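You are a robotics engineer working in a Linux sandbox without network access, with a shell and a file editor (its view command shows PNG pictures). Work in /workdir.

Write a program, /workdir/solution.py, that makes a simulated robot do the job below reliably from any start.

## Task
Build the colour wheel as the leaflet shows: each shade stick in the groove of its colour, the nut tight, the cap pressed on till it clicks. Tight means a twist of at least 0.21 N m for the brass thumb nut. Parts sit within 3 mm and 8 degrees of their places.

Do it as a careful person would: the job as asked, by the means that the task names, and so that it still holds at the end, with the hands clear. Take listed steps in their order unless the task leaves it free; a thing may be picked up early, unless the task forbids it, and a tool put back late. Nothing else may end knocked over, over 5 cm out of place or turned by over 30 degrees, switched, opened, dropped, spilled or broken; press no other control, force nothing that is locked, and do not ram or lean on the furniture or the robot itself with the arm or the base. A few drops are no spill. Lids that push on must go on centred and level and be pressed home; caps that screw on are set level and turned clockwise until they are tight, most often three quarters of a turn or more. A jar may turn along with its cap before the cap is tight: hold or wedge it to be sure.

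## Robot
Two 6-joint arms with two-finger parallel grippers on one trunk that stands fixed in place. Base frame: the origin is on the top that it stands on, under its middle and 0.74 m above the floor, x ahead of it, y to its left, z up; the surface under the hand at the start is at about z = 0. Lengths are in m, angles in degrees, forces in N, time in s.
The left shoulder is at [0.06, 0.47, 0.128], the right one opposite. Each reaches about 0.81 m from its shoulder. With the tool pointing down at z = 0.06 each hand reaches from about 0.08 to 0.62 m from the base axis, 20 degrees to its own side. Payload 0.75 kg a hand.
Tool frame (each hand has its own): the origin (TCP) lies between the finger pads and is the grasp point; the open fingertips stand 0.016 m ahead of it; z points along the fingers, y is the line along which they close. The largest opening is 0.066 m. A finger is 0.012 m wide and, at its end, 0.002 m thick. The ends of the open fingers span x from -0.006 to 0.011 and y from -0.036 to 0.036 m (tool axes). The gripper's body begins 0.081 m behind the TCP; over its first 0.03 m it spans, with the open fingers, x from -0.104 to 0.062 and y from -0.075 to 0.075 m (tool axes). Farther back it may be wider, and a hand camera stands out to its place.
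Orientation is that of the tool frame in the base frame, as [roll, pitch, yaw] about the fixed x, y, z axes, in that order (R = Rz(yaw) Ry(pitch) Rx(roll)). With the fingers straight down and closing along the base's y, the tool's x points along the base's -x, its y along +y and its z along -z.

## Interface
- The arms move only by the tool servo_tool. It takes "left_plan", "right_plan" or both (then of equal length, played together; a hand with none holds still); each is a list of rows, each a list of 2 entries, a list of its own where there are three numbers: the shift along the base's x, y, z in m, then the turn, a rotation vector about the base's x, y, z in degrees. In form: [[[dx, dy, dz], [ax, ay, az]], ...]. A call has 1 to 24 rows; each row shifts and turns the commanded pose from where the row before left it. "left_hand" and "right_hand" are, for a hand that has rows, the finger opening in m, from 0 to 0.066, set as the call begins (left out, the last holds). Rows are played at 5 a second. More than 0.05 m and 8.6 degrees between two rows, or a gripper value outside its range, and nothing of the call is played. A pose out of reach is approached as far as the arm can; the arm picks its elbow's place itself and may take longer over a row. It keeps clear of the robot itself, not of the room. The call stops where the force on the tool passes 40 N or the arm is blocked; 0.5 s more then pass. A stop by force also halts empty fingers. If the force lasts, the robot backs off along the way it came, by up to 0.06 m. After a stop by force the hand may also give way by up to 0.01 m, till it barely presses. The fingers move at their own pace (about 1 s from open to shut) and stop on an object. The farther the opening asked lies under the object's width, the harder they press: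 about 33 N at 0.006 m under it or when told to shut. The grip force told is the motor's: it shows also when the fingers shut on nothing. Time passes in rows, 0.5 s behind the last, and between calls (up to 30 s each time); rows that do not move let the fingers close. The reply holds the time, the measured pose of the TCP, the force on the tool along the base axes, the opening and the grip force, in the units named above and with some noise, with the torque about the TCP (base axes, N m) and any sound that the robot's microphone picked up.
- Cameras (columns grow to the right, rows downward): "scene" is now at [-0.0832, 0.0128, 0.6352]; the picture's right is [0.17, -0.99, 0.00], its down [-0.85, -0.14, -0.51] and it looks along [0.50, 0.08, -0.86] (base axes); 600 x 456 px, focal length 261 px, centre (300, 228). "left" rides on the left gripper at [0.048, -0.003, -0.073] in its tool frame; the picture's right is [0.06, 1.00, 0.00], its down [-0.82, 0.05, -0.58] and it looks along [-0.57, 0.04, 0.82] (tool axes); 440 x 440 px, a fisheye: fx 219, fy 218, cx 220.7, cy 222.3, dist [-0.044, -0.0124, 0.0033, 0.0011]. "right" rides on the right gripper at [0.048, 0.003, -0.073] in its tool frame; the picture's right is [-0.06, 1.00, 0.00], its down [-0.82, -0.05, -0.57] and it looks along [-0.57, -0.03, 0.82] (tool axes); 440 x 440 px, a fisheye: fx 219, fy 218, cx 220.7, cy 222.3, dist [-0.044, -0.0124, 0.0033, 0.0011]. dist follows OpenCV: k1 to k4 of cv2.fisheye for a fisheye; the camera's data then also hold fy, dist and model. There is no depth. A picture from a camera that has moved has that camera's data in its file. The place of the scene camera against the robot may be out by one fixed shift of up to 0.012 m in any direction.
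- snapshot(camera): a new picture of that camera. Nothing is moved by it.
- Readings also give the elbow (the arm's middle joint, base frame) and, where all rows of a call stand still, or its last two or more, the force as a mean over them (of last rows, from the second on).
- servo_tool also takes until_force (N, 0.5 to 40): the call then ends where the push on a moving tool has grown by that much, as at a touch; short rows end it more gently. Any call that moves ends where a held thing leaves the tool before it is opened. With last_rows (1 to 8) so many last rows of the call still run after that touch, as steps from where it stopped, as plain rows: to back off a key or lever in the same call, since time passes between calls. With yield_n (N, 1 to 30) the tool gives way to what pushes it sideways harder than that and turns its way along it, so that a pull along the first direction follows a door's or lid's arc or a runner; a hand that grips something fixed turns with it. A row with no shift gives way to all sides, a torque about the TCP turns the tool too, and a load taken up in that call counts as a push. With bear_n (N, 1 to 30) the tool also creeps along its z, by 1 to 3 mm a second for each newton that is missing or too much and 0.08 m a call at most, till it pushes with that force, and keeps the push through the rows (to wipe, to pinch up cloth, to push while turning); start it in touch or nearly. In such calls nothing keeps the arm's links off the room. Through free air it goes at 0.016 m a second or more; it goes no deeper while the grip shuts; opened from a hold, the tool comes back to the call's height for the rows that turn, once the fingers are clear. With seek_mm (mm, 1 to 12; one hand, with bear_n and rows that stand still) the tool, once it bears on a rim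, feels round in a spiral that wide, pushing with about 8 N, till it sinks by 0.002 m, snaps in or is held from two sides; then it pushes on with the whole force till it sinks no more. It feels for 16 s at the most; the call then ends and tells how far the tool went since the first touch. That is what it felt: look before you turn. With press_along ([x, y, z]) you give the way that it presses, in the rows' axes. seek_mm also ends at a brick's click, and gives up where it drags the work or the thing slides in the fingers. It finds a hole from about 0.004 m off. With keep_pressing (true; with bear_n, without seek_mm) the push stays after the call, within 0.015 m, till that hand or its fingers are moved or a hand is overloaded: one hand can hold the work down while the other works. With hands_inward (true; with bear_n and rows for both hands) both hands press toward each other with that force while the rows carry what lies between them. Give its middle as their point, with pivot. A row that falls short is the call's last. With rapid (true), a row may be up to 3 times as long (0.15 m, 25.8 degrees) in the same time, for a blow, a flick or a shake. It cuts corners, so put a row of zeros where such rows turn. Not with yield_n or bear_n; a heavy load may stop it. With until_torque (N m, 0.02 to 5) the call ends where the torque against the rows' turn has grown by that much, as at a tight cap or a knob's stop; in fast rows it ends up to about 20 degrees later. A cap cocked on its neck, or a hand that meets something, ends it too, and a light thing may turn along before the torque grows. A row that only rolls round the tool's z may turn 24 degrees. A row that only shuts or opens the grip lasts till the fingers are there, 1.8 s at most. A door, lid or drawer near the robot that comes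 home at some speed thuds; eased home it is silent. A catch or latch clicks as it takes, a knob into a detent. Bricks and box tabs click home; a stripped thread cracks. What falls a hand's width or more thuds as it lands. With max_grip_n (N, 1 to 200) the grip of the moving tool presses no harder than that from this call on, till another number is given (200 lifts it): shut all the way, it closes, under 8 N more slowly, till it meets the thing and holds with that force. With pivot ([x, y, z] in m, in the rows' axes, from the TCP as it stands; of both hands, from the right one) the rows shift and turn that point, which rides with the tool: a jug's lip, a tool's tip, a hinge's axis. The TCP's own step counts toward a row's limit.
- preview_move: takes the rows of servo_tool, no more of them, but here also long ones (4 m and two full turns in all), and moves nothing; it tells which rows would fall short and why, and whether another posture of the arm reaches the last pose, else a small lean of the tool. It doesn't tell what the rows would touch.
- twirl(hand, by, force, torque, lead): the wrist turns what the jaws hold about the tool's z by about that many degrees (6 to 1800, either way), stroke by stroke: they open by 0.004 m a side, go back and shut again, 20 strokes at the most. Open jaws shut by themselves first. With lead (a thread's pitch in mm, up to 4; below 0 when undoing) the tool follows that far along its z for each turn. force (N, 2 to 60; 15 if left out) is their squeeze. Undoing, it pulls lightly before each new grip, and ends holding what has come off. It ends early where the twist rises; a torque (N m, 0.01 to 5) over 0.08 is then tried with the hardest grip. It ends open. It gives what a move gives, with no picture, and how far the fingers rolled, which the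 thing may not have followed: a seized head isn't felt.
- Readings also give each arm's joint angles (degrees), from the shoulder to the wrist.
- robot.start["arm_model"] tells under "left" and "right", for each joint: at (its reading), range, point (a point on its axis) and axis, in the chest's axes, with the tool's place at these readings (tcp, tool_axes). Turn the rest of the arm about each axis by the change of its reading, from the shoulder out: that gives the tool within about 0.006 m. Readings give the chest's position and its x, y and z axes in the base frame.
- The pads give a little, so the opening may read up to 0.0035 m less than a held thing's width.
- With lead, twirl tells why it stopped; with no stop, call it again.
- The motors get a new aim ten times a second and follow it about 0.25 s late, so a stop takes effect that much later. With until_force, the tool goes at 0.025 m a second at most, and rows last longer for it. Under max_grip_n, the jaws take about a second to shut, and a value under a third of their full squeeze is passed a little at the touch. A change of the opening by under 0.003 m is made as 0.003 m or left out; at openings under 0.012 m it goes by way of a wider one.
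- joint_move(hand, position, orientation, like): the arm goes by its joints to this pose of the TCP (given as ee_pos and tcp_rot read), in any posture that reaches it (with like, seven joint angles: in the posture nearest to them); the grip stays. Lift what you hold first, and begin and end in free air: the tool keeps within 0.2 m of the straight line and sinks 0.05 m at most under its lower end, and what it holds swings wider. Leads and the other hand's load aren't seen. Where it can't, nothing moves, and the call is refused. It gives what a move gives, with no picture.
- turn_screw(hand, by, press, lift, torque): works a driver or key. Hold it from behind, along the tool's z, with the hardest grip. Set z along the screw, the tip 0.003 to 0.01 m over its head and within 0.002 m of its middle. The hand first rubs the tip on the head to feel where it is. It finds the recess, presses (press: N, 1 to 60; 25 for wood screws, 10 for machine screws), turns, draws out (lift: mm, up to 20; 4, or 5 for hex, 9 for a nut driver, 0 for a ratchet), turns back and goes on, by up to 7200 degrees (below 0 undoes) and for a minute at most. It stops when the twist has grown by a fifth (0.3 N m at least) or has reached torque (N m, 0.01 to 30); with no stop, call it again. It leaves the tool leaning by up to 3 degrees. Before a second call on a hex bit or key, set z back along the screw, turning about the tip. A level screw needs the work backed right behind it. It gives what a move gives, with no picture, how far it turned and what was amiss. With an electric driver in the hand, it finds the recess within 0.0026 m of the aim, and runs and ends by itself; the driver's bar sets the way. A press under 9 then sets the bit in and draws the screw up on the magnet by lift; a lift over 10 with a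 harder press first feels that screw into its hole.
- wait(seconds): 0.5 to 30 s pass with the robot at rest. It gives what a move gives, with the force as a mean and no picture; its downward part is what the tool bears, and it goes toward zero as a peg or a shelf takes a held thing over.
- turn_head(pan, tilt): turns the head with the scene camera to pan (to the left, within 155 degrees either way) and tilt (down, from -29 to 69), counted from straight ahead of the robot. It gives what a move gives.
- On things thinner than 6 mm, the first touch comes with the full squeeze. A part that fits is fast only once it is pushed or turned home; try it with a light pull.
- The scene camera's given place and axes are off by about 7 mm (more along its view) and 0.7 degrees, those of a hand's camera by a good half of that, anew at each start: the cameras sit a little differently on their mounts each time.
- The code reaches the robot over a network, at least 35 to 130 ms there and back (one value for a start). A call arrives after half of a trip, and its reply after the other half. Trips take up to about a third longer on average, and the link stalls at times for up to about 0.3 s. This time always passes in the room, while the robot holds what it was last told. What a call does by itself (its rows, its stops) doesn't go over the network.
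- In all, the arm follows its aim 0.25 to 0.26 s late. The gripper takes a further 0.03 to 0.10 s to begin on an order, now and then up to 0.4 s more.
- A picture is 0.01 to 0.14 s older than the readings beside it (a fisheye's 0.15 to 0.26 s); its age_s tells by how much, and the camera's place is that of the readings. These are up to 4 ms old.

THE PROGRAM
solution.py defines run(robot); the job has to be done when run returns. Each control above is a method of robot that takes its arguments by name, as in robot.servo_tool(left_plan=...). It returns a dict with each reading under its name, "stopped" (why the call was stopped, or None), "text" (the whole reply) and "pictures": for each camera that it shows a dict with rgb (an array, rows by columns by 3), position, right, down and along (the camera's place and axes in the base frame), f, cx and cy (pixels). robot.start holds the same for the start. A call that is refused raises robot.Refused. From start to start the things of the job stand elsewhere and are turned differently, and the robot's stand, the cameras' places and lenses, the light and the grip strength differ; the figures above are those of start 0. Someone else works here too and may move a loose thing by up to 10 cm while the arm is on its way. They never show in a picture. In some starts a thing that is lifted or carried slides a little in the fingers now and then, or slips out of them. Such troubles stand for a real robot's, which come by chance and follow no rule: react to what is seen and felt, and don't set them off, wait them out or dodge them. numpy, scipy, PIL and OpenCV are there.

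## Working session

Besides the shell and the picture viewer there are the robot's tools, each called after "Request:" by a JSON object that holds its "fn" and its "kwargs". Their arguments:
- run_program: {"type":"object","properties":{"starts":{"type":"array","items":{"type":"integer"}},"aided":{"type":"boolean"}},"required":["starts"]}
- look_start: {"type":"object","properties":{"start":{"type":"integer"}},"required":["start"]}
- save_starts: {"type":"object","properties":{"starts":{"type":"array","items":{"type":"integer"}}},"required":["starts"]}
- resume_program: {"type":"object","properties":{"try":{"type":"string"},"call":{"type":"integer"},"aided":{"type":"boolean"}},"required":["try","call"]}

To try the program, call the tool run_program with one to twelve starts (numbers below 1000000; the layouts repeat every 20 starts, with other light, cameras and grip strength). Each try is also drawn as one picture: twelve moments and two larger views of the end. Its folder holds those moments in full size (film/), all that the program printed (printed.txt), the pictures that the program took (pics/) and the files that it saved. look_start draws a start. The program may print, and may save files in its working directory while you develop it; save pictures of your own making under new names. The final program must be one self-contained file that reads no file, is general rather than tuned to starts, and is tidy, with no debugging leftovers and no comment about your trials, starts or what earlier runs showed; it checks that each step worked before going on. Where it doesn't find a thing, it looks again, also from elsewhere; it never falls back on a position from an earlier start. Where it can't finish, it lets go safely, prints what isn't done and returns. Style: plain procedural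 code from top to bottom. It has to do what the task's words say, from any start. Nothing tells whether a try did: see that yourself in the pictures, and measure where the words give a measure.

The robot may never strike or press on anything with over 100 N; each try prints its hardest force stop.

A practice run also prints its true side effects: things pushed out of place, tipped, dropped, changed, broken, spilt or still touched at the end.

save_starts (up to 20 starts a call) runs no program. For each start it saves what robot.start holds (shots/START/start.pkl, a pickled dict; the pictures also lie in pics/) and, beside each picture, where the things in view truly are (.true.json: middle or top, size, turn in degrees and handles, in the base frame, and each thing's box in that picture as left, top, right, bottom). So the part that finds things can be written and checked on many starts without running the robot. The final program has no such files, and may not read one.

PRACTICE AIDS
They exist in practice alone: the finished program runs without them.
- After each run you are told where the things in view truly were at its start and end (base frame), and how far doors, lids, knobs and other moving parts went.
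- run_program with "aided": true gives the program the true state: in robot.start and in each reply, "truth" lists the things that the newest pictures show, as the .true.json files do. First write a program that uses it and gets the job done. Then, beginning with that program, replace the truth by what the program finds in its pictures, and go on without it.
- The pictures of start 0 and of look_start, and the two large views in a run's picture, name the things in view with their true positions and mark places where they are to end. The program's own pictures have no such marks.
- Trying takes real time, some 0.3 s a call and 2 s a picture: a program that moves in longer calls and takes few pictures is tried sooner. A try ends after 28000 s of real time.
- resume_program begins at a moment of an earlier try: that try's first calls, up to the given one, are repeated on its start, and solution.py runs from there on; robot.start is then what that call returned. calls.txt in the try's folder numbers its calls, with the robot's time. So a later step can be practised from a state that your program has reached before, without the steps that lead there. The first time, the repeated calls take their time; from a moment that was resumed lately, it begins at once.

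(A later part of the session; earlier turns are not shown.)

```bash
cd /workdir && cat src/a_geom.py src/b_arm.py src/c_cam.py
```

```text
"""Builds the colour wheel: twelve shade sticks, cover, sleeve, washer, nut and cap."""
import cv2
import numpy as np
from scipy.ndimage import map_coordinates
from scipy.optimize import least_squares
from scipy.spatial import cKDTree
from scipy.spatial.transform import Rotation

HANDS = ("left", "right")
UP = np.array([0.0, 0.0, 1.0])
DEG = np.pi / 180


class Trouble(Exception):
    """A step that cannot be finished."""


# ---------------------------------------------------------------- geometry

def unit(v):
    v = np.asarray(v, float)
    return v / (np.linalg.norm(v, axis=-1, keepdims=True) + 1e-12)


def rotation(vector):
    return cv2.Rodrigues(np.asarray(vector, float))[0]


def turn_z(angle):
    return rotation([0, 0, angle])


def frame(axes=None, origin=(0, 0, 0)):
    pose = np.eye(4)
    if axes is not None:
        pose[:3, :3] = axes
    pose[:3, 3] = origin
    return pose


def inverse(pose):
    return frame(pose[:3, :3].T, -pose[:3, :3].T @ pose[:3, 3])


def apply(pose, points):
    return np.asarray(points, float) @ pose[:3, :3].T + pose[:3, 3]


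def nudge(v):
    """The pose of a small shift v[:3] and turn v[3:]."""
    return frame(rotation(v[3:]), v[:3])


def shifted(pose, shift):
    return frame(pose[:3, :3], pose[:3, 3] + shift)


def gap(to, start):
    """Shift and rotation vector, in base axes, that lead from one pose to another."""
    turn = to[:3, :3] @ start[:3, :3].T
    sine = 0.5 * np.array([turn[2, 1] - turn[1, 2], turn[0, 2] - turn[2, 0], turn[1, 0] - turn[0, 1]])
    size, cosine = np.linalg.norm(sine), 0.5 * (np.trace(turn) - 1)
    if cosine < -0.9:
        return np.r_[to[:3, 3] - start[:3, 3], Rotation.from_matrix(turn).as_rotvec()]
    return np.r_[to[:3, 3] - start[:3, 3], sine * (np.arctan2(size, cosine) / size if size > 1e-12 else 1)]


def wrap(angle):
    return (angle + np.pi) % (2 * np.pi) - np.pi


def bearing(v):
    return np.arctan2(v[1], v[0])


def level(angle):
    return np.array([np.cos(angle), np.sin(angle), 0.0])


def ring(radius, height, count):
    angles = np.arange(count) * 2 * np.pi / count
    return np.c_[radius * np.cos(angles), radius * np.sin(angles), np.full(count, height)]


def tool_axes(heading, lean=0.0):
    """Fingers down, the camera looking towards heading; lean tips the fingers that way too."""
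    return turn_z(heading) @ rotation([0, -lean, 0]) @ np.diag([-1.0, 1.0, -1.0])


# ---------------------------------------------------------------- arms

JOINTS = [0, 1, 3, 4, 5, 6]
JOINT_LOW = np.array([-170, -95, 25, -100, 14, -172]) * DEG
JOINT_HIGH = np.array([170, 66, 150, 100, 121, 172]) * DEG
ARMS = {}
WORLD = {}


def set_up(robot):
    """Notes each arm's geometry; joint offsets and camera mounts are calibrated later."""
    start = robot.start
    WORLD.clear()
    WORLD.update(robot=robot, reply=start, views=[], places={}, built=[], rails=[], heard=[], shift=np.zeros(3),
                 attempt=0, dice=np.random.RandomState(0))
    chest = frame(np.array(start["chest axes"]).T, start["chest position"])
    for hand in HANDS:
        model = start["arm_model"][hand]
        tcp = chest @ frame(Rotation.from_matrix(np.array(model["tool_axes"]).T).as_matrix(), model["tcp"])
        mount = inverse(tcp) @ camera_pose(start["pictures"][hand])
        ARMS[hand] = arm = dict(
            axes=unit(np.array(model["axis"])[JOINTS] @ chest[:3, :3].T),
            points=apply(chest, np.array(model["point"])[JOINTS]),
            zero=np.array(model["at"])[JOINTS] * DEG, tcp=tcp, aim=tcp.copy(),
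            told_mount=mount, mount=mount.copy(), offsets=np.zeros(6), sag=np.zeros(6), drag=np.zeros(6), load=None, held=np.eye(4))
        arm["q"] = arm["zero"].copy()
        arm["shoulder"] = arm["points"][1]


def forward(hand, q):
    """Pose of the TCP at joint angles q, and its Jacobian."""
    arm = ARMS[hand]
    turn, shift = np.eye(3), np.zeros(3)
    axes, points = np.empty((6, 3)), np.empty((6, 3))
    for j in range(6):
        axes[j], points[j] = turn @ arm["axes"][j], turn @ arm["points"][j] + shift
        turn = turn @ rotation(arm["axes"][j] * (q[j] - arm["zero"][j]))
        shift = points[j] - turn @ arm["points"][j]
    pose = frame(turn, shift) @ arm["tcp"]
    return pose, np.vstack([np.cross(axes, pose[:3, 3] - points).T, axes.T])


def solve(hand, pose, seed):
    """Joint angles near seed that give the pose, or None."""
    q = np.array(seed, float)
    for _ in range(25):
        here, jacobian = forward(hand, q)
        error = gap(pose, here)
        if np.abs(error).max() < 1e-6:
            return q
        step = np.linalg.solve(jacobian.T @ jacobian + 1e-7 * np.eye(6), jacobian.T @ error)
        q += step / max(1, np.abs(step).max() / 0.5)
    return None


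def posture(hand, pose, margin=0.0):
    """Motor angles that truly bring the TCP to the pose, elbow up, or None if out of range."""
    arm = ARMS[hand]
    wrist = pose[:3, 3] - 0.2 * pose[:3, 2] - arm["shoulder"]
    if np.linalg.norm(wrist) > 0.602:
        return None
    side = arm["axes"][0, 2]
    seed = np.array([side * bearing(wrist), 0.3, 1.3, 0, 1.3, side * wrap(bearing(wrist) - bearing(pose[:3, 1]) + np.pi / 2)])
    q = solve(hand, pose, seed)
    if q is None:
        return None
    q = wrap(q - arm["offsets"])
    return q if np.all(q > JOINT_LOW + margin) and np.all(q < JOINT_HIGH - margin) else None


def hand_pose(hand):
    arm = ARMS[hand]
    return forward(hand, arm["q"] + arm["offsets"])[0]


def lag(hand, q, way):
    """How far each joint trails its aim, through weight and friction, when it runs this way."""
    reach = 0.306 * np.sin(q[1] + 0.197) + 0.3 * np.sin(q[1] + q[2])
    middle = np.array([0, 0.15 - 3.2 * reach, -0.4, 0, 0, 0])
    friction = np.array([0.15, 0.28 + 2.0 * reach, 0.53, 0.16, 0.27, 0.22])
    return (middle + friction * way) * DEG + ARMS[hand]["sag"] + ARMS[hand]["drag"] * way


def note(reply):
    """Takes in the readings of a reply."""
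    WORLD["reply"] = reply
    WORLD["heard"] += [line for line in reply["text"].split("\n") if line.startswith("heard")]
    for hand in HANDS:
        arm = ARMS[hand]
        told = np.array(reply[hand + "_joint angles"])[JOINTS] * DEG
        axes = Rotation.from_euler("xyz", reply[hand + "_tcp_rot"], degrees=True).as_matrix()
        q = solve(hand, frame(axes, reply[hand + "_ee_pos"]), told)
        arm["q"] = told if q is None or np.abs(q - told).max() > DEG else q
    return reply


def reading(hand, name):
    return np.array(WORLD["reply"][hand + "_" + name])


def complain(hand, reason):
    """A stop is trouble, unless fingers that carry nothing have only slid off what they turned."""
    if ARMS[hand]["load"] or "left the tool" not in reason:
        raise Trouble(reason.split(";")[0])


def play(hand, aims, opening=None, rest=0, **options):
    """Sends the aim through these poses; returns the last reply. A stop that was not asked for is trouble."""
    arm = ARMS[hand]
    rows, last = [], arm["aim"]
    for aim in aims:
        step = gap(aim, last)
        parts = int(max(np.linalg.norm(step[:3]) / 0.049, np.linalg.norm(step[3:]) / (8.5 * DEG))) + 1
        rows += [[(step[:3] / parts).tolist(), (step[3:] / parts / DEG).tolist()]] * parts
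        last = aim
    rows += [[[0, 0, 0], [0, 0, 0]]] * rest
    if opening is not None:
        options[hand + "_hand"] = float(opening)
    arm["aim"] = last
    for first in range(0, len(rows), 24):
        reply = note(WORLD["robot"].servo_tool(**{hand + "_plan": rows[first:first + 24]}, **options))
        options.pop(hand + "_hand", None)
        if reply["stopped"] or "out of reach" in reply["text"]:
            arm["aim"] = forward(hand, arm["q"])[0]
            if not {"until_force", "until_torque", "bear_n"} & set(options):
                complain(hand, reply["stopped"] or "the %s arm fell short" % hand)
            break
    return reply


def line(hand, q, goal, pace=0.03, bow=0.0):
    """Motor angles along the way from posture q to a pose; bow bends the way to its left."""
    offsets = ARMS[hand]["offsets"]
    start = forward(hand, q + offsets)[0]
    way = gap(goal, start)
    end = solve(hand, goal, q + offsets) if np.linalg.norm(way[3:]) < 20 * DEG and np.linalg.norm(way[:3]) < 0.05 else None
    end = posture(hand, goal) if end is None else end - offsets
    if end is None or np.any(end < JOINT_LOW - [0, 0, 8 * DEG, 0, 0, 0] - 2 * DEG) or np.any(end > JOINT_HIGH + 2 * DEG):
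        raise Trouble("a pose is out of the %s arm's reach" % hand)
    swing = max(np.linalg.norm(way[3:]), abs(end[5] - q[5] - end[0] + q[0]), np.abs(end - q).max() / 1.5)
    count = int(max((np.linalg.norm(way[:3]) + 2 * abs(bow)) / pace, swing / (8 * DEG))) + 1
    path = []
    for share in np.arange(1, count) / count:
        between = q + share * (end - q) + offsets
        place = start[:3, 3] + share * way[:3] + 4 * share * (1 - share) * bow * unit(np.cross(UP, way[:3]))
        exact = solve(hand, frame(forward(hand, between)[0][:3, :3], place), between)
        path.append((between if exact is None or exact[2] < 20 * DEG else exact) - offsets)
    return path + [end]


def running(q, before):
    """The way that each joint runs between two postures, 0 for one that stands."""
    return np.sign(q - before) * (np.abs(q - before) > 0.04 * DEG)


def follow(hand, path, **options):
    """Runs through these motor angles, taking up the slack first and leading each joint by its friction."""
    path = [ARMS[hand]["q"]] + path
    ways = [running(q, before) for before, q in zip(path, path[1:])]
    return play(hand, [forward(hand, q + lag(hand, q, way))[0] for q, way in zip(path, ways[:1] + ways)], **options)


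def move(hand, goal, pace=0.03, **options):
    """Moves the TCP along a straight line to a true pose."""
    return follow(hand, line(hand, ARMS[hand]["q"], goal, pace), rest=2, **options)


def aim_at(hand, q):
    """Gives the arm these joint angles as its aim, whatever it was told before."""
    arm, aim = ARMS[hand], forward(hand, q)[0]
    try:
        reply = note(WORLD["robot"].joint_move(hand=hand, position=aim[:3, 3].tolist(), like=(np.insert(q, 2, 0) / DEG).tolist(),
                                               orientation=Rotation.from_matrix(aim[:3, :3]).as_euler("xyz", degrees=True).tolist()))
    except WORLD["robot"].Refused:
        reply = play(hand, [aim], rest=1)
    arm["aim"] = forward(hand, arm["q"])[0] if reply["stopped"] else aim
    if reply["stopped"]:
        complain(hand, reply["stopped"])


def relax(hand):
    """Lets the arm stand where it is without pushing or pulling."""
    aim_at(hand, ARMS[hand]["q"] + lag(hand, ARMS[hand]["q"], 0))


def step(hand, goal):
    """A short and exact move by the joints; its miss corrects the model of their sag and friction."""
    arm = ARMS[hand]
    q = line(hand, arm["q"], goal)[-1]
    way = running(q, arm["q"])
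    aim_at(hand, q + lag(hand, q, way))
    note(WORLD["robot"].wait(seconds=0.5))
    if np.linalg.norm(gap(goal, hand_pose(hand))[:3]) < 0.005:
        miss = 0.12 * np.clip(q - arm["q"], -0.5 * DEG, 0.5 * DEG)
        arm.update(sag=arm["sag"] + miss * np.abs(way), drag=arm["drag"] + miss * way)


def settle(hand, goal, sideways=0.0006):
    """Comes down to the goal from just above it, again and again until the load stands on the spot."""
    held = ARMS[hand]["held"]
    for attempt in range(7):
        if attempt:
            step(hand, shifted(goal, UP * 0.005))
        step(hand, goal)
        error = gap(goal @ held, hand_pose(hand) @ held)
        if np.hypot(*error[:2]) < sideways * (1 + 0.12 * attempt) and abs(error[2]) < 0.0015:
            return


def lower(hand, goal):
    """Steps down to the goal, and a little further if the arm stops short of it."""
    step(hand, goal)
    short = hand_pose(hand)[2, 3] - goal[2, 3]
    if short > 0.0015:
        step(hand, shifted(goal, -UP * min(short / 2, 0.002)))


def set_fingers(hand, opening, **options):
    play(hand, [], opening, rest=2, **options)
    return float(reading(hand, "gripper_width"))

# ---------------------------------------------------------------- cameras

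def camera_pose(picture):
    axes = np.array([picture["right"], picture["down"], picture["along"]]).T
    return frame(Rotation.from_matrix(axes).as_matrix(), picture["position"])


def look(camera):
    """A new picture, with the camera's calibrated pose."""
    picture = dict(WORLD["robot"].snapshot(camera=camera)["pictures"][camera])
    picture.update(image=picture["rgb"].astype(np.float32), pose=camera_pose(picture))
    if camera in HANDS:
        picture.update(hand=camera, q=ARMS[camera]["q"], opening=float(reading(camera, "gripper_width")),
                       pose=hand_pose(camera) @ ARMS[camera]["mount"])
    return picture


def project(picture, points):
    """Pixels of points given in the camera's frame."""
    x, y, z = np.moveaxis(np.asarray(points, float), -1, 0)
    if "dist" in picture:
        radius = np.hypot(x, y) + 1e-12
        angle = np.arctan2(radius, z)
        scale = angle * np.polyval(np.r_[picture["dist"][::-1], 1], np.minimum(angle, 1.3) ** 2) / radius
    else:
        scale = 1 / np.maximum(z, 1e-6)
    return np.stack([x * scale * picture["f"] + picture["cx"], y * scale * picture.get("fy", picture["f"]) + picture["cy"]], -1)


def pixels(picture, points):
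    """Pixels of points given in the base frame."""
    return project(picture, apply(inverse(picture["pose"]), points))


def rays(picture, uv):
    """Lines of sight of pixels, in the camera's frame."""
    uv = np.asarray(uv, float)
    x, y = (uv[..., 0] - picture["cx"]) / picture["f"], (uv[..., 1] - picture["cy"]) / picture.get("fy", picture["f"])
    if "dist" not in picture:
        return unit(np.stack([x, y, np.ones_like(x)], -1))
    angle = radius = np.hypot(x, y) + 1e-12
    for _ in range(8):
        angle = radius / np.polyval(np.r_[picture["dist"][::-1], 1], np.minimum(angle, 1.3) ** 2)
    return np.stack([x / radius * np.sin(angle), y / radius * np.sin(angle), np.cos(angle)], -1)


def sample(image, uv):
    where = [uv[..., 1].ravel(), uv[..., 0].ravel()]
    layers = [map_coordinates(image[..., c], where, order=1, mode="nearest") for c in range(image.shape[2])]
    return np.stack(layers, -1).reshape(uv.shape[:-1] + (-1,))


def tint(rgb):
    """Two hue coordinates that shadows hardly change, and a weak measure of brightness."""
    red, green, blue = np.moveaxis(np.asarray(rgb, np.float32), -1, 0)
    total = red + green + blue + 30
    return np.stack([(red - green) / total, (blue - 0.5 * (red + green)) / total, 0.08 * np.log(total)], -1)


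def tone(rgb):
    """Colours on a scale where light and colour cast only add a constant, with hue counting for more than brightness."""
    logs = np.log(np.asarray(rgb, np.float32) + 20)
    return logs - 0.6 * logs.mean(-1, keepdims=True)


def plan_view(picture, plane, half_x, half_y, cell):
    """The picture laid flat on a plane (rows along its x), and the base-frame point of each cell."""
    grid = np.stack(np.meshgrid(np.arange(-half_x, half_x + cell / 2, cell), np.arange(-half_y, half_y + cell / 2, cell), 0.0,
                                indexing="ij"), -1)[:, :, 0]
    points = apply(plane, grid)
    uv = pixels(picture, points).astype(np.float32)
    return cv2.remap(picture["image"], uv[..., 0], uv[..., 1], cv2.INTER_LINEAR), points


def likeness(tints, uv, expected):
    """Correlation between the tints at sets of pixels and the expected ones."""
    rows, columns = tints.shape[:2]
    seen = tints[np.clip(np.rint(uv[..., 1]).astype(int), 0, rows - 1), np.clip(np.rint(uv[..., 0]).astype(int), 0, columns - 1)]
    seen, expected = seen - seen.mean(-2, keepdims=True), expected - expected.mean(0)
    return (seen * expected).sum((-1, -2)) / np.sqrt((seen ** 2).sum((-1, -2)) * (expected ** 2).sum() + 1e-9)


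def in_view(picture, uv):
    rows, columns = picture["image"].shape[:2]
    if "dist" in picture:
        return np.hypot(uv[..., 0] - picture["cx"], uv[..., 1] - picture["cy"]) < 0.48 * rows
    return (uv > 1).all(-1) & (uv[..., 0] < columns - 2) & (uv[..., 1] < rows - 2)


def rough_fit(picture, scale, pose, spots, colours, reach, spread):
    """Moves a pose (in the camera's frame), first by up to reach pixels, to where its spots show these colours."""
    image = cv2.GaussianBlur(scale(picture["image"]), (0, 0), 1.0)
    uv = project(picture, apply(pose, spots))
    keep = in_view(picture, uv)
    if keep.sum() < 25:
        return pose
    spots, expected, uv = spots[keep], scale(colours)[keep], uv[keep]
    steps = np.arange(-reach, reach + 1, 2.0)
    shifts = np.stack(np.meshgrid(steps, steps), -1).reshape(-1, 2)
    shift = shifts[likeness(image, uv + shifts[:, None], expected).argmax()]
    pose = nudge(np.r_[0, 0, 0, np.cross(rays(picture, uv.mean(0)), rays(picture, uv.mean(0) + shift))]) @ pose
    dice = np.random.RandomState(0)
    for size in (1, 1, 0.7, 0.5, 0.35, 0.25):
        tries = dice.randn(300, 6) * spread * size
        moved = np.einsum("nij,pj->npi", Rotation.from_rotvec(tries[:, 3:]).as_matrix(), spots) + tries[:, None, :3]
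        scores = likeness(image, project(picture, apply(pose, moved)), expected)
        pose = pose @ nudge(tries[np.argsort(-scores)[:6]].mean(0))
    return pose


def edge_normals(picture, pose, points, along, outward):
    """Pixels of model edge points and the outward normals of their edges in the picture."""
    uv = project(picture, apply(pose, points))
    tangent = project(picture, apply(pose, points + 1e-4 * along)) - uv
    normal = unit(np.c_[tangent[:, 1], -tangent[:, 0]])
    return uv, normal * np.sign((normal * (project(picture, apply(pose, points + 1e-4 * outward)) - uv)).sum(1))[:, None]


def sharpen_edges(picture, uv, normal, offset, width=2.0):
    """Moves each offset to where the colour is half way between the edge's two sides."""
    for _ in range(2):
        run = sample(picture["image"], uv[:, None] + (offset[:, None] + np.linspace(-width, width, 9))[..., None] * normal[:, None])
        step = run[:, 0] - run[:, -1]
        share = ((run - run[:, -1:]) * step[:, None]).sum(2) / ((step ** 2).sum(1)[:, None] + 1e-6)
        offset = offset + np.clip((share[:, 1:-1].sum(1) + 0.5) * width / 4 - width, -1, 1)
    return uv + offset[:, None] * normal


def colour_edges(picture, uv, normal, inside, outside, reach):
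    """Looks along each normal for the step from the inside colour to the outside one."""
    offsets = np.arange(-reach - 1.5, reach + 1.51, 0.5)
    run = tint(sample(picture["image"], uv[:, None] + offsets[None, :, None] * normal[:, None]))
    inside, outside, offsets = tint(inside)[:, None], tint(outside)[:, None], offsets[3:-3]
    misfit = np.linalg.norm(run[:, :-6] - run[:, 6:] - inside + outside, axis=2) / np.linalg.norm(inside - outside, axis=2)
    stray = np.linalg.norm((run[:, :-6] - inside)[..., :2], axis=2) + np.linalg.norm((run[:, 6:] - outside)[..., :2], axis=2)
    best = np.argmin(misfit + stray + 0.02 * np.abs(offsets), 1)
    each = np.arange(len(uv))
    return sharpen_edges(picture, uv, normal, offsets[best]), (misfit[each, best] < 0.65) & (stray[each, best] < 0.3)


def fit_edges(picture, pose, points, uv, normal, scale, prior, spread):
    """Robust fit of a pose (in the camera's frame) to edge points; returns it, the misses and the information."""
    def misses(p):
        return ((project(picture, apply(p, points)) - uv) * normal).sum(1)

    stiffness = np.diag((0.5 / np.asarray(spread)) ** 2)
    for _ in range(4):
        miss = misses(pose)
        slope = np.array([(misses(pose @ nudge(1e-5 * e)) - miss) / 1e-5 for e in np.eye(6)]).T
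        weight = 1 / (1 + (miss / scale) ** 2) ** 2
        information = slope.T @ (slope * weight[:, None])
        drift = gap(inverse(prior) @ pose, np.eye(4))
        pose = pose @ nudge(-np.linalg.solve(information + stiffness, slope.T @ (weight * miss) + stiffness @ drift))
    return pose, misses(pose), information / 0.5 ** 2
```

```bash
cd /workdir && cat src/d_wheel.py src/e_stick.py src/f_round.py
```

```text
# ---------------------------------------------------------------- the wheel and the calibration

# The wheel's frame lies in the middle of its top, x along the red groove; the colours follow clockwise.
COLOURS = {
    "red": (200, 35, 35), "orange": (225, 105, 25), "yellow": (210, 200, 30), "green": (50, 175, 35),
    "teal": (35, 145, 130), "blue": (35, 85, 200), "purple": (125, 45, 180), "pink": (235, 100, 170),
    "brown": (105, 60, 38), "black": (38, 38, 38), "grey": (135, 138, 140), "white": (230, 228, 222)}
WOOD = (195, 172, 130)
MAT_TOP = 0.008
WHEEL_TOP = 0.048
POST_HEIGHT, PIN_HEIGHT, PIN_CIRCLE = 0.088, 0.006, 0.0329
STEM_START, HEAD_START, HEAD_END, STEM_HALF, HEAD_HALF = 0.0378, 0.0696, 0.079, 0.00556, 0.0133


def groove_axes(colour):
    return turn_z(-list(COLOURS).index(colour) * 30 * DEG)


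def wheel_patches():
    """Points on the wheel's top and their colours."""
    points, colours = [], []
    for colour, rgb in COLOURS.items():
        spots = [(0.0745, 0.0097), (0.0745, -0.0097), (0.063, 0)]
        spots += [(0.054, 0), (0.072, 0), (0.095, 0)] if colour in WORLD["built"] else [(0.042, 0), (0.052, 0), (0.074, 0)]
        points += [groove_axes(colour) @ [r, t, 0] for r, t in spots]
        points += [groove_axes(colour) @ level(15 * DEG) * r for r in (0.048, 0.058, 0.067, 0.076)]
        colours += [rgb] * len(spots) + [WOOD] * 4
    return np.array(points), np.array(colours, float)


def wheel_edges():
    """Points on the outlines of the T-shaped colour marks that no stick hides, their normals and colours."""
    points, normals, colours = [], [], []
    for colour, rgb in COLOURS.items():
        for side in (1, -1):
            edge = [(HEAD_START, side * t, -1, 0) for t in (0.0088, 0.011)]
            edge += [(r, side * HEAD_HALF, 0, side) for r in (0.072, 0.0743, 0.0766)]
            edge += [(HEAD_END, side * t, 1, 0) for t in (0.0088, 0.011)]
            if colour not in WORLD["built"]:
                edge += [(r, side * STEM_HALF, 0, side) for r in (0.04, 0.0425, 0.045, 0.047, 0.0665)]
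                edge += [(STEM_START, side * t, -1, 0) for t in (0.001, 0.003)]
                edge += [(HEAD_END, side * t, 1, 0) for t in (0.002, 0.0055)]
            points += [groove_axes(colour) @ [e[0], e[1], 0] for e in edge]
            normals += [groove_axes(colour) @ [e[2], e[3], 0] for e in edge]
            colours += [rgb] * len(edge)
    return np.array(points), np.array(normals), np.array(colours, float)


def spot_wheel(picture):
    """Searches the whole table for the wheel; returns its rough pose and how well it matches."""
    cell = 0.0025
    flat, points = plan_view(picture, frame(None, [0.3, 0, WHEEL_TOP]), 0.36, 0.45, cell)
    flat = cv2.GaussianBlur(tint(flat), (0, 0), 0.8)
    spots, colours = wheel_patches()
    vivid = cv2.boxFilter(np.linalg.norm(flat[..., :2] - cv2.blur(flat[..., :2], (9, 9)), axis=2), -1, (61, 61))
    centres = np.argwhere(vivid > 0.35 * vivid.max())
    centres = centres[(centres % 2 == 0).all(1)]
    best = (-1, None)
    for yaw in np.arange(0, 360, 6) * DEG:
        offsets = (spots[::2] @ turn_z(yaw).T)[:, 1::-1] / cell
        scores = likeness(flat, centres[:, None, ::-1] + offsets, tint(colours[::2]))
        if scores.max() > best[0]:
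            best = (scores.max(), frame(turn_z(yaw), points[tuple(centres[scores.argmax()])]))
    return best[1], best[0]


def measure_wheel(picture, reach=0, spread=(0.01, 0.05)):
    """Fits the colour marks; returns the wheel's pose in the camera's frame, its information and the edges' count."""
    pose = inverse(picture["pose"]) @ WORLD["wheel"]
    if reach:
        pose = rough_fit(picture, tint, pose, *wheel_patches(), reach, [0.003, 0.003, 0.006, 0.03, 0.03, 0.04])
    prior = pose
    points, outward, colours = wheel_edges()
    for search, scale in ((4, 3), (3, 1.5), (2, 0.8), (1.5, 0.6)):
        uv, normal = edge_normals(picture, pose, points, np.cross(UP, outward), outward)
        uv, good = colour_edges(picture, uv, normal, colours, np.tile(WOOD, (len(uv), 1)), search)
        good &= in_view(picture, uv)
        pose, miss, information = fit_edges(picture, pose, points[good], uv[good], normal[good], scale, prior, np.repeat(spread, 3))
    return pose, information, int((np.abs(miss) < 0.7).sum())


def calibrate():
    """Finds the joint offsets, camera mounts and wheel pose that explain all views of the wheel."""
    views = WORLD["views"]
    wheel = WORLD["wheel"]

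    def unpack(x):
        return ({h: x[6 + 12 * i:12 + 12 * i] for i, h in enumerate(HANDS)},
                {h: ARMS[h]["told_mount"] @ nudge(x[12 + 12 * i:18 + 12 * i]) for i, h in enumerate(HANDS)}, wheel @ nudge(x[:6]))

    def misses(x):
        offsets, mounts, pose = unpack(x)
        out = [x[[0, 1, 5]] / [0.03, 0.03, 0.1], [(pose[2, 3] - WHEEL_TOP) / 0.002], pose[:2, 2] / 0.04]
        out += [x[6 + 12 * i:18 + 12 * i] / ([0.02, 0.01, 0.01, 0.06, 0.04, 0.06] + [0.004] * 3 + [0.006] * 3) for i in range(2)]
        for hand, q, seen, weights in views:
            expected = inverse(forward(hand, q + offsets[hand])[0] @ mounts[hand]) @ pose
            out.append(weights @ gap(inverse(seen) @ expected, np.eye(4)))
        return np.concatenate(out)

    start = np.concatenate([np.zeros(6)] + [np.r_[ARMS[h]["offsets"], gap(inverse(ARMS[h]["told_mount"]) @ ARMS[h]["mount"], np.eye(4))]
                                            for h in HANDS])
    fit = least_squares(misses, start, loss="soft_l1", f_scale=3.0, x_scale=0.01, max_nfev=12)
    offsets, mounts, WORLD["wheel"] = unpack(fit.x)
    for hand in HANDS:
        ARMS[hand].update(offsets=offsets[hand], mount=mounts[hand])
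    return fit


def add_view(hand):
    """Looks at the wheel for the calibration; tells whether it was seen well."""
    picture = look(hand)
    pose, information, count = measure_wheel(picture, 36 if sum(v[0] == hand for v in WORLD["views"]) < 3 else 12)
    if count < 110:
        return False
    spread = np.linalg.inv(information) + np.diag([0.0002 ** 2] * 3 + [0.001 ** 2] * 3)
    WORLD["views"].append((hand, picture["q"], pose, np.linalg.cholesky(np.linalg.inv(spread)).T))
    return True


# ---------------------------------------------------------------- seeing sticks

# A stick's frame lies in the middle of its hole on the labelled face, x towards the nail.
STICK_THICK, STICK_HALF, LABEL_HALF, HOLE = 0.0015, 0.00568, 0.0039, 0.00257
STICK_BACK, LABEL_START, LABEL_END, BODY_END, NAIL_END = -0.007, 0.0173, 0.0434, 0.049, 0.073


def stick_edges(labelled):
    """Points on the outlines of a stick's white body and their normals, which lead off the white."""
    edge = []
    for side in (1, -1):
        edge += [(x, side * STICK_HALF, 0, side) for x in np.arange(0, 0.047, 0.003)]
        for x, y, _ in map(level, side * np.arange(10, 180, 22.5) * DEG):
            edge += [(HOLE * x, HOLE * y, -x, -y)]
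            edge += [(STICK_BACK + STICK_HALF * (1 + x), STICK_HALF * y, x, y)] if x < 0 else []
        if labelled:
            edge += [(x, side * LABEL_HALF, 0, -side) for x in np.arange(0.0195, 0.042, 0.003)]
            edge += [(x, side * y, way, 0) for x, way in ((LABEL_START, 1), (LABEL_END, -1)) for y in (0.0005, 0.0015, 0.0025)]
    edge = np.array(edge)
    return np.c_[edge[:, :2], np.zeros(len(edge))], np.c_[edge[:, 2:], np.zeros(len(edge))]


def fading_edges(picture, uv, normal, reach):
    """Looks along each normal for the step from white to anything else."""
    offsets = np.arange(-reach - 1, reach + 1.01, 0.5)
    run = np.log(sample(picture["image"], uv[:, None] + offsets[None, :, None] * normal[:, None]).min(2) + 15)
    drop = run[:, :-4] - run[:, 4:]
    best = np.argmax(np.minimum(drop, 0.25 + 0.2 * drop) * np.exp(-0.25 * (offsets[2:-2] / reach) ** 2), 1)
    return sharpen_edges(picture, uv, normal, offsets[2:-2][best], 1.6), drop[np.arange(len(uv)), best] > 0.07


def fit_stick(picture, colour, pose, spread, prior=None):
    """Fits a stick's outlines; returns its pose and the share of the outlines that was found."""
    camera = picture["pose"]
    pose, prior = inverse(camera) @ pose, inverse(camera) @ (pose if prior is None else prior)
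    points, outward = stick_edges(colour != "white")
    for search, scale in ((3, 2), (2, 1.2), (1.5, 0.6), (1.5, 0.4)):
        uv, normal = edge_normals(picture, pose, points, np.cross(UP, outward), outward)
        uv, good = fading_edges(picture, uv, normal, search)
        good &= in_view(picture, uv)
        pose, miss, _ = fit_edges(picture, pose, points[good], uv[good], normal[good], scale, prior, spread)
    return camera @ pose, (np.abs(miss) < 0.7).sum() / len(points)


def stick_paint(colour, x, y):
    """The colours at points in the plane of a stick; a middling grey stands for what lies under it."""
    body = (np.abs(y) < STICK_HALF) & (x > STICK_BACK) & (x < BODY_END) & (np.hypot(x, y) > HOLE)
    label = (np.abs(y) < LABEL_HALF) & (x > LABEL_START) & (x < LABEL_END)
    nail = (np.abs(y) < 0.0062) & (x >= BODY_END) & (x < NAIL_END)
    paint, white = np.array(COLOURS[colour]), np.array(COLOURS["white"])
    return np.select([nail[..., None], label[..., None], body[..., None]], [paint, 0.8 * paint + 0.2 * white, white], (140, 137, 130))


def shows_white_end(picture, pose):
    """Whether a stick's round end is as white as its body; that tells the white stick from the mark of its empty groove."""
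    end, body = (np.median(tint(sample(picture["image"], pixels(picture, apply(pose, ring(0.004, 0, 12) + [x, 0, 0]))))[:, 1]) for x in (-0.001, 0.02))
    return end > body - 0.04


def shows_colour(picture, pose, colour):
    """Whether a stick has this colour rather than another: by the hue of its nail and the brightness of its label."""
    body, label, nail = (np.median(sample(picture["image"], pixels(picture, apply(pose, [[x, y, 0] for x in np.arange(start, end, 0.002)
                                                                                     for y in (-0.002, 0, 0.002)]))), 0) + 1
                         for start, end in ((0.006, 0.015), (0.02, 0.033), (0.052, 0.068)))
    seen = tint(nail / body * COLOURS["white"] * label.sum() / nail.sum())
    misfits = {other: np.linalg.norm((seen - tint(rgb)) * [1, 1, 2]) for other, rgb in COLOURS.items()}
    return misfits[colour] < min(misfits.values()) + 0.02


def see_stick(picture, colour, pose, reach):
    """Finds a stick within reach pixels of where it is expected; returns its pose, or None."""
    middle = frame(None, [0.025, 0, 0])
    x, y = (grid.ravel() for grid in np.meshgrid(np.arange(-0.0105, 0.068, 0.0033), [-0.008, -0.0048, -0.002, 0, 0.002, 0.0048, 0.008]))
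    x, y = x[(x < BODY_END) | (np.abs(y) < 0.003)], y[(x < BODY_END) | (np.abs(y) < 0.003)]
    spread = np.array([0.003, 0.003, 0.004, 0.04, 0.06, 0.05])
    fits = [fit_stick(picture, colour, pose, spread)]
    if fits[0][1] < 0.85:
        for loose in (0.7, 1.6):
            guess = rough_fit(picture, tone, inverse(picture["pose"]) @ pose @ middle, np.c_[x - 0.025, y, 0 * x],
                              stick_paint(colour, x, y), reach, spread * loose)
            guess = picture["pose"] @ guess @ inverse(middle)
            fits.append(fit_stick(picture, colour, guess, spread, frame(pose[:3, :3], guess[:3, 3])))
    pose, share = max(fits, key=lambda fit: fit[1])
    return pose if share > 0.6 else None


# ---------------------------------------------------------------- seeing round parts

# Radius and height of the rims of each round part, from its foot up; its frame lies in the middle of its foot.
SHAPES = {
    "cover": ((0.044, 0), (0.044, 0.006), (0.014, 0.006), (0.014, 0.022)),
    "sleeve": ((0.011, 0), (0.011, 0.036)),
    "washer": ((0.011, 0), (0.011, 0.002)),
    "nut": ((0.008, 0), (0.008, 0.005), (0.01465, 0.005), (0.01465, 0.015)),
    "cap": ((0.0089, 0), (0.0089, 0.0118), (0.0079, 0.0154), (0.005, 0.0182), (0.001, 0.0195))}
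BORE = 0.0043
# Tilts at which a round part may lean or lie, and how much better than upright such a fit has to be.
TILTS = {"cover": ((12, 0.1),), "sleeve": ((20, 0.15), (55, 0.1), (90, 0.1)), "washer": ((20, 0.2),),
         "nut": ((20, 0.15), (90, 0.08), (180, -0.04)), "cap": ((30, 0.2), (102, 0.1), (114, 0.1))}
PAINTS = {"cover": (40, 40, 42), "sleeve": (190, 50, 105), "washer": (120, 118, 112), "nut": (150, 115, 35), "cap": (190, 50, 105)}


def height_of(name):
    return SHAPES[name][-1][1]


def round_edges(name, eye):
    """Points on the outline and the creases of a round part as seen from a point of its frame, and the edges' directions."""
    rims = np.array(SHAPES[name])
    profile = np.vstack([[0, rims[0, 1]], rims, [0, rims[-1, 1]]])
    normals = unit(np.diff(profile, axis=0)[:, ::-1] * [1, -1])
    far, side = np.hypot(*eye[:2]), bearing(eye)
    points, along = [], []
    circles = [(radius, height, normals[[k, k + 1]]) for k, (radius, height) in enumerate(rims)]
    circles += [(BORE, 0, normals[[0, 0]])] + [(BORE, rims[-1, 1], normals[[-1, -1]])] * (name != "cap")
    for radius, height, sides in circles:
        for angle in side + (np.arange(0, 1, 1 / int(12 + 1100 * radius)) + 0.01) * 2 * np.pi:
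            faces = sides @ unit([far * np.cos(angle - side) - radius, eye[2] - height]) > 0.05
            if faces.sum() == 1 or (faces.all() and (radius == BORE or sides[0] @ sides[1] < 0.5)):
                points.append(radius * level(angle) + UP * height)
                along.append(level(angle + np.pi / 2))
    for low, high, (outward, upward) in zip(rims, rims[1:], normals[1:]):
        cosine = (low[0] * outward - upward * (eye[2] - low[1])) / (far * outward + 1e-9)
        count = int(np.linalg.norm(high - low) * far / np.linalg.norm(eye) / 0.0015)
        for angle in side + np.arccos(cosine) * np.array([1, -1]) if abs(cosine) < 1 else ():
            for radius, height in low + (high - low) * (np.arange(count)[:, None] + 0.5) / count:
                points.append(radius * level(angle) + UP * height)
                along.append(unit((high - low)[0] * level(angle) + UP * (high - low)[1]))
    points = np.array(points)
    share = (rims[:, 1] - points[:, 2:]) / (eye[2] - points[:, 2:])
    crossing = np.linalg.norm(points[:, None, :2] + share[..., None] * (eye - points)[:, None, :2], axis=2)
    shown = ~((share > 0.001) & (crossing < rims[:, 0] - 0.0003)).any(1)
    return points[shown], np.array(along)[shown]


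def behind_fingers(picture, points):
    """Which points, given in the camera's frame, a finger hides."""
    mount = ARMS[picture["hand"]]["mount"]
    eye, sight = mount[:3, 3], points @ mount[:3, :3].T
    share = np.minimum((0.017 - eye[2]) / np.maximum(sight[:, 2], 1e-6), (eye[0] + 0.012) / np.maximum(-sight[:, 0], 1e-6))
    last = eye + np.minimum(share, 1)[:, None] * sight
    return (last[:, 0] < 0.014) & (np.abs(last[:, 1]) > picture["opening"] / 2 + 0.001)


def seen_edges(picture, name, pose):
    """The visible edge points of a round part at a pose in the camera's frame, their pixels and normals."""
    points, along = round_edges(name, inverse(pose)[:3, 3])
    uv = project(picture, apply(pose, points))
    tangent = unit(project(picture, apply(pose, points + 1e-4 * along)) - uv)
    keep = in_view(picture, uv) & ~behind_fingers(picture, apply(pose, points))
    return points[keep], uv[keep], tangent[keep] @ [[0, -1], [1, 0]]


def edge_strength(picture, uv, normal):
    """How sharply the colour changes across these pixels along the normals, rather than along the edge."""
    if "slopes" not in picture:
        logs = np.log(cv2.GaussianBlur(picture["image"], (0, 0), 0.8) + 25)
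        logs = 1.5 * logs - 0.5 * logs.mean(2, keepdims=True)
        dx, dy = cv2.Sobel(logs, -1, 1, 0) / 8, cv2.Sobel(logs, -1, 0, 1) / 8
        picture["slopes"] = np.dstack([(dx * dx).mean(2), (dx * dy).mean(2), (dy * dy).mean(2)])
    xx, xy, yy = np.moveaxis(sample(picture["slopes"], uv), -1, 0)
    across = xx * normal[..., 0] ** 2 + 2 * xy * normal[..., 0] * normal[..., 1] + yy * normal[..., 1] ** 2
    return np.sqrt(np.maximum(across, 0)) - np.sqrt(np.maximum(xx + yy - across, 0))


def fit_round(picture, name, pose, prior, spread):
    """Fits a round part's edges, in the camera's frame; returns its pose and the share of the edges that was found."""
    share = 0
    for reach, scale in ((3, 2), (2.5, 1.5), (2, 1), (1.5, 0.7), (1.5, 0.5)):
        points, uv, normal = seen_edges(picture, name, pose)
        if len(points) < 15:
            return pose, 0
        offsets = np.arange(-reach, reach + 0.01, 0.25)
        strength = edge_strength(picture, uv[:, None] + offsets[:, None] * normal[:, None], normal[:, None])
        best = np.argmax(strength * np.exp(-0.3 * (offsets / reach) ** 2), 1)
        good = (strength[np.arange(len(uv)), best] > 0.008) & (best > 0) & (best < len(offsets) - 1)
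        uv = sharpen_edges(picture, uv, normal, offsets[best], 1.6)
        pose, miss, _ = fit_edges(picture, pose, points[good], uv[good], normal[good], scale, prior, spread)
        share = (np.abs(miss) < 0.7).sum() / len(points)
    return pose, share


def see_round(picture, name, pose, reach, depth=0.002, tilt=0.01):
    """Finds a round part within reach pixels of where it is expected; returns its pose and how well it fits."""
    camera = picture["pose"]
    prior = inverse(camera) @ pose
    _, uv, normal = seen_edges(picture, name, prior)
    if len(uv) < 15:
        return pose, 0
    steps = np.arange(-reach, reach + 0.1, 1.0)
    shifts = np.stack(np.meshgrid(steps, steps), -1)
    scores = np.tanh(edge_strength(picture, uv + shifts[:, :, None], normal) / 0.025).mean(2)
    fits = []
    for cell in peaks(scores, 3, 3):
        sight = rays(picture, uv.mean(0) + np.array([[0, 0], shifts[cell]])) @ camera[:3, :3].T
        drop = apply(pose, UP * height_of(name) / 2)[2] - camera[2, 3]
        guess = inverse(camera) @ shifted(pose, drop * (sight[1] / sight[1, 2] - sight[0] / sight[0, 2]))
        fits.append(fit_round(picture, name, guess, guess, [0.004, 0.004, depth, tilt, tilt, 0.001]))
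    found, share = max(fits, key=lambda fit: fit[1])
    return camera @ found, share


def shows_paint(picture, pose, name):
    """Whether a round part has about the hue that it should, in light or shade; metal may also glare."""
    spots = ring(SHAPES[name][-1][0] * 0.7, height_of(name), 12) * [1, 1, 1 if pose[2, 2] > 0.9 else 0.5]
    seen = sample(picture["image"], pixels(picture, apply(pose, spots)))
    lit = seen * np.clip(sum(PAINTS[name]) / (seen.sum(1, keepdims=True) + 1), 1, 3)
    glaring = (seen[:, :2].min(1) > 195) & (name in ("nut", "washer"))
    return np.mean((np.linalg.norm(tint(lit) - tint(PAINTS[name]), axis=1) < 0.2) | glaring) >= 0.5


def opening_seen(picture, pose, name):
    """1 where the bore in a pink part's foot should be in view and is, -1 where it should be and is not, else 0."""
    if name == "nut" or unit(apply(inverse(pose), picture["pose"][:3, 3]))[2] > -0.12:
        return 0
    bore, around = (np.median(sample(picture["image"], pixels(picture, apply(pose, ring(radius, 0, 12)))).sum(1)) for radius in (0.0015, 0.0068))
    return 1 if bore < 0.85 * around else -1


def see_round_anyhow(picture, name, pose):
    """Finds a round part that may stand, lean or lie about where it is expected; returns its pose and how well it fits."""
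    centre, middle = apply(pose, UP * height_of(name) / 2), frame(None, -UP * height_of(name) / 2)
    floor = max(lowest(name, pose), floor_at(centre))
    best = see_round(picture, name, frame(None, np.r_[centre[:2], floor]), 36)
    for tilt, doubtful in TILTS[name] if best[1] < 0.9 else ():
        for heading in np.arange(0, 360, 30 if tilt < 180 else 360) * DEG:
            guess = resting(name, frame(turn_z(heading) @ rotation([0, tilt * DEG, 0]), centre) @ middle, floor)
            found, share = see_round(picture, name, guess, *(24, 0.004, 0.15) if tilt < 180 else (36,))
            best = max(best, (found, share - doubtful + 0.2 * opening_seen(picture, found, name)), key=lambda fit: fit[1])
    return best
```

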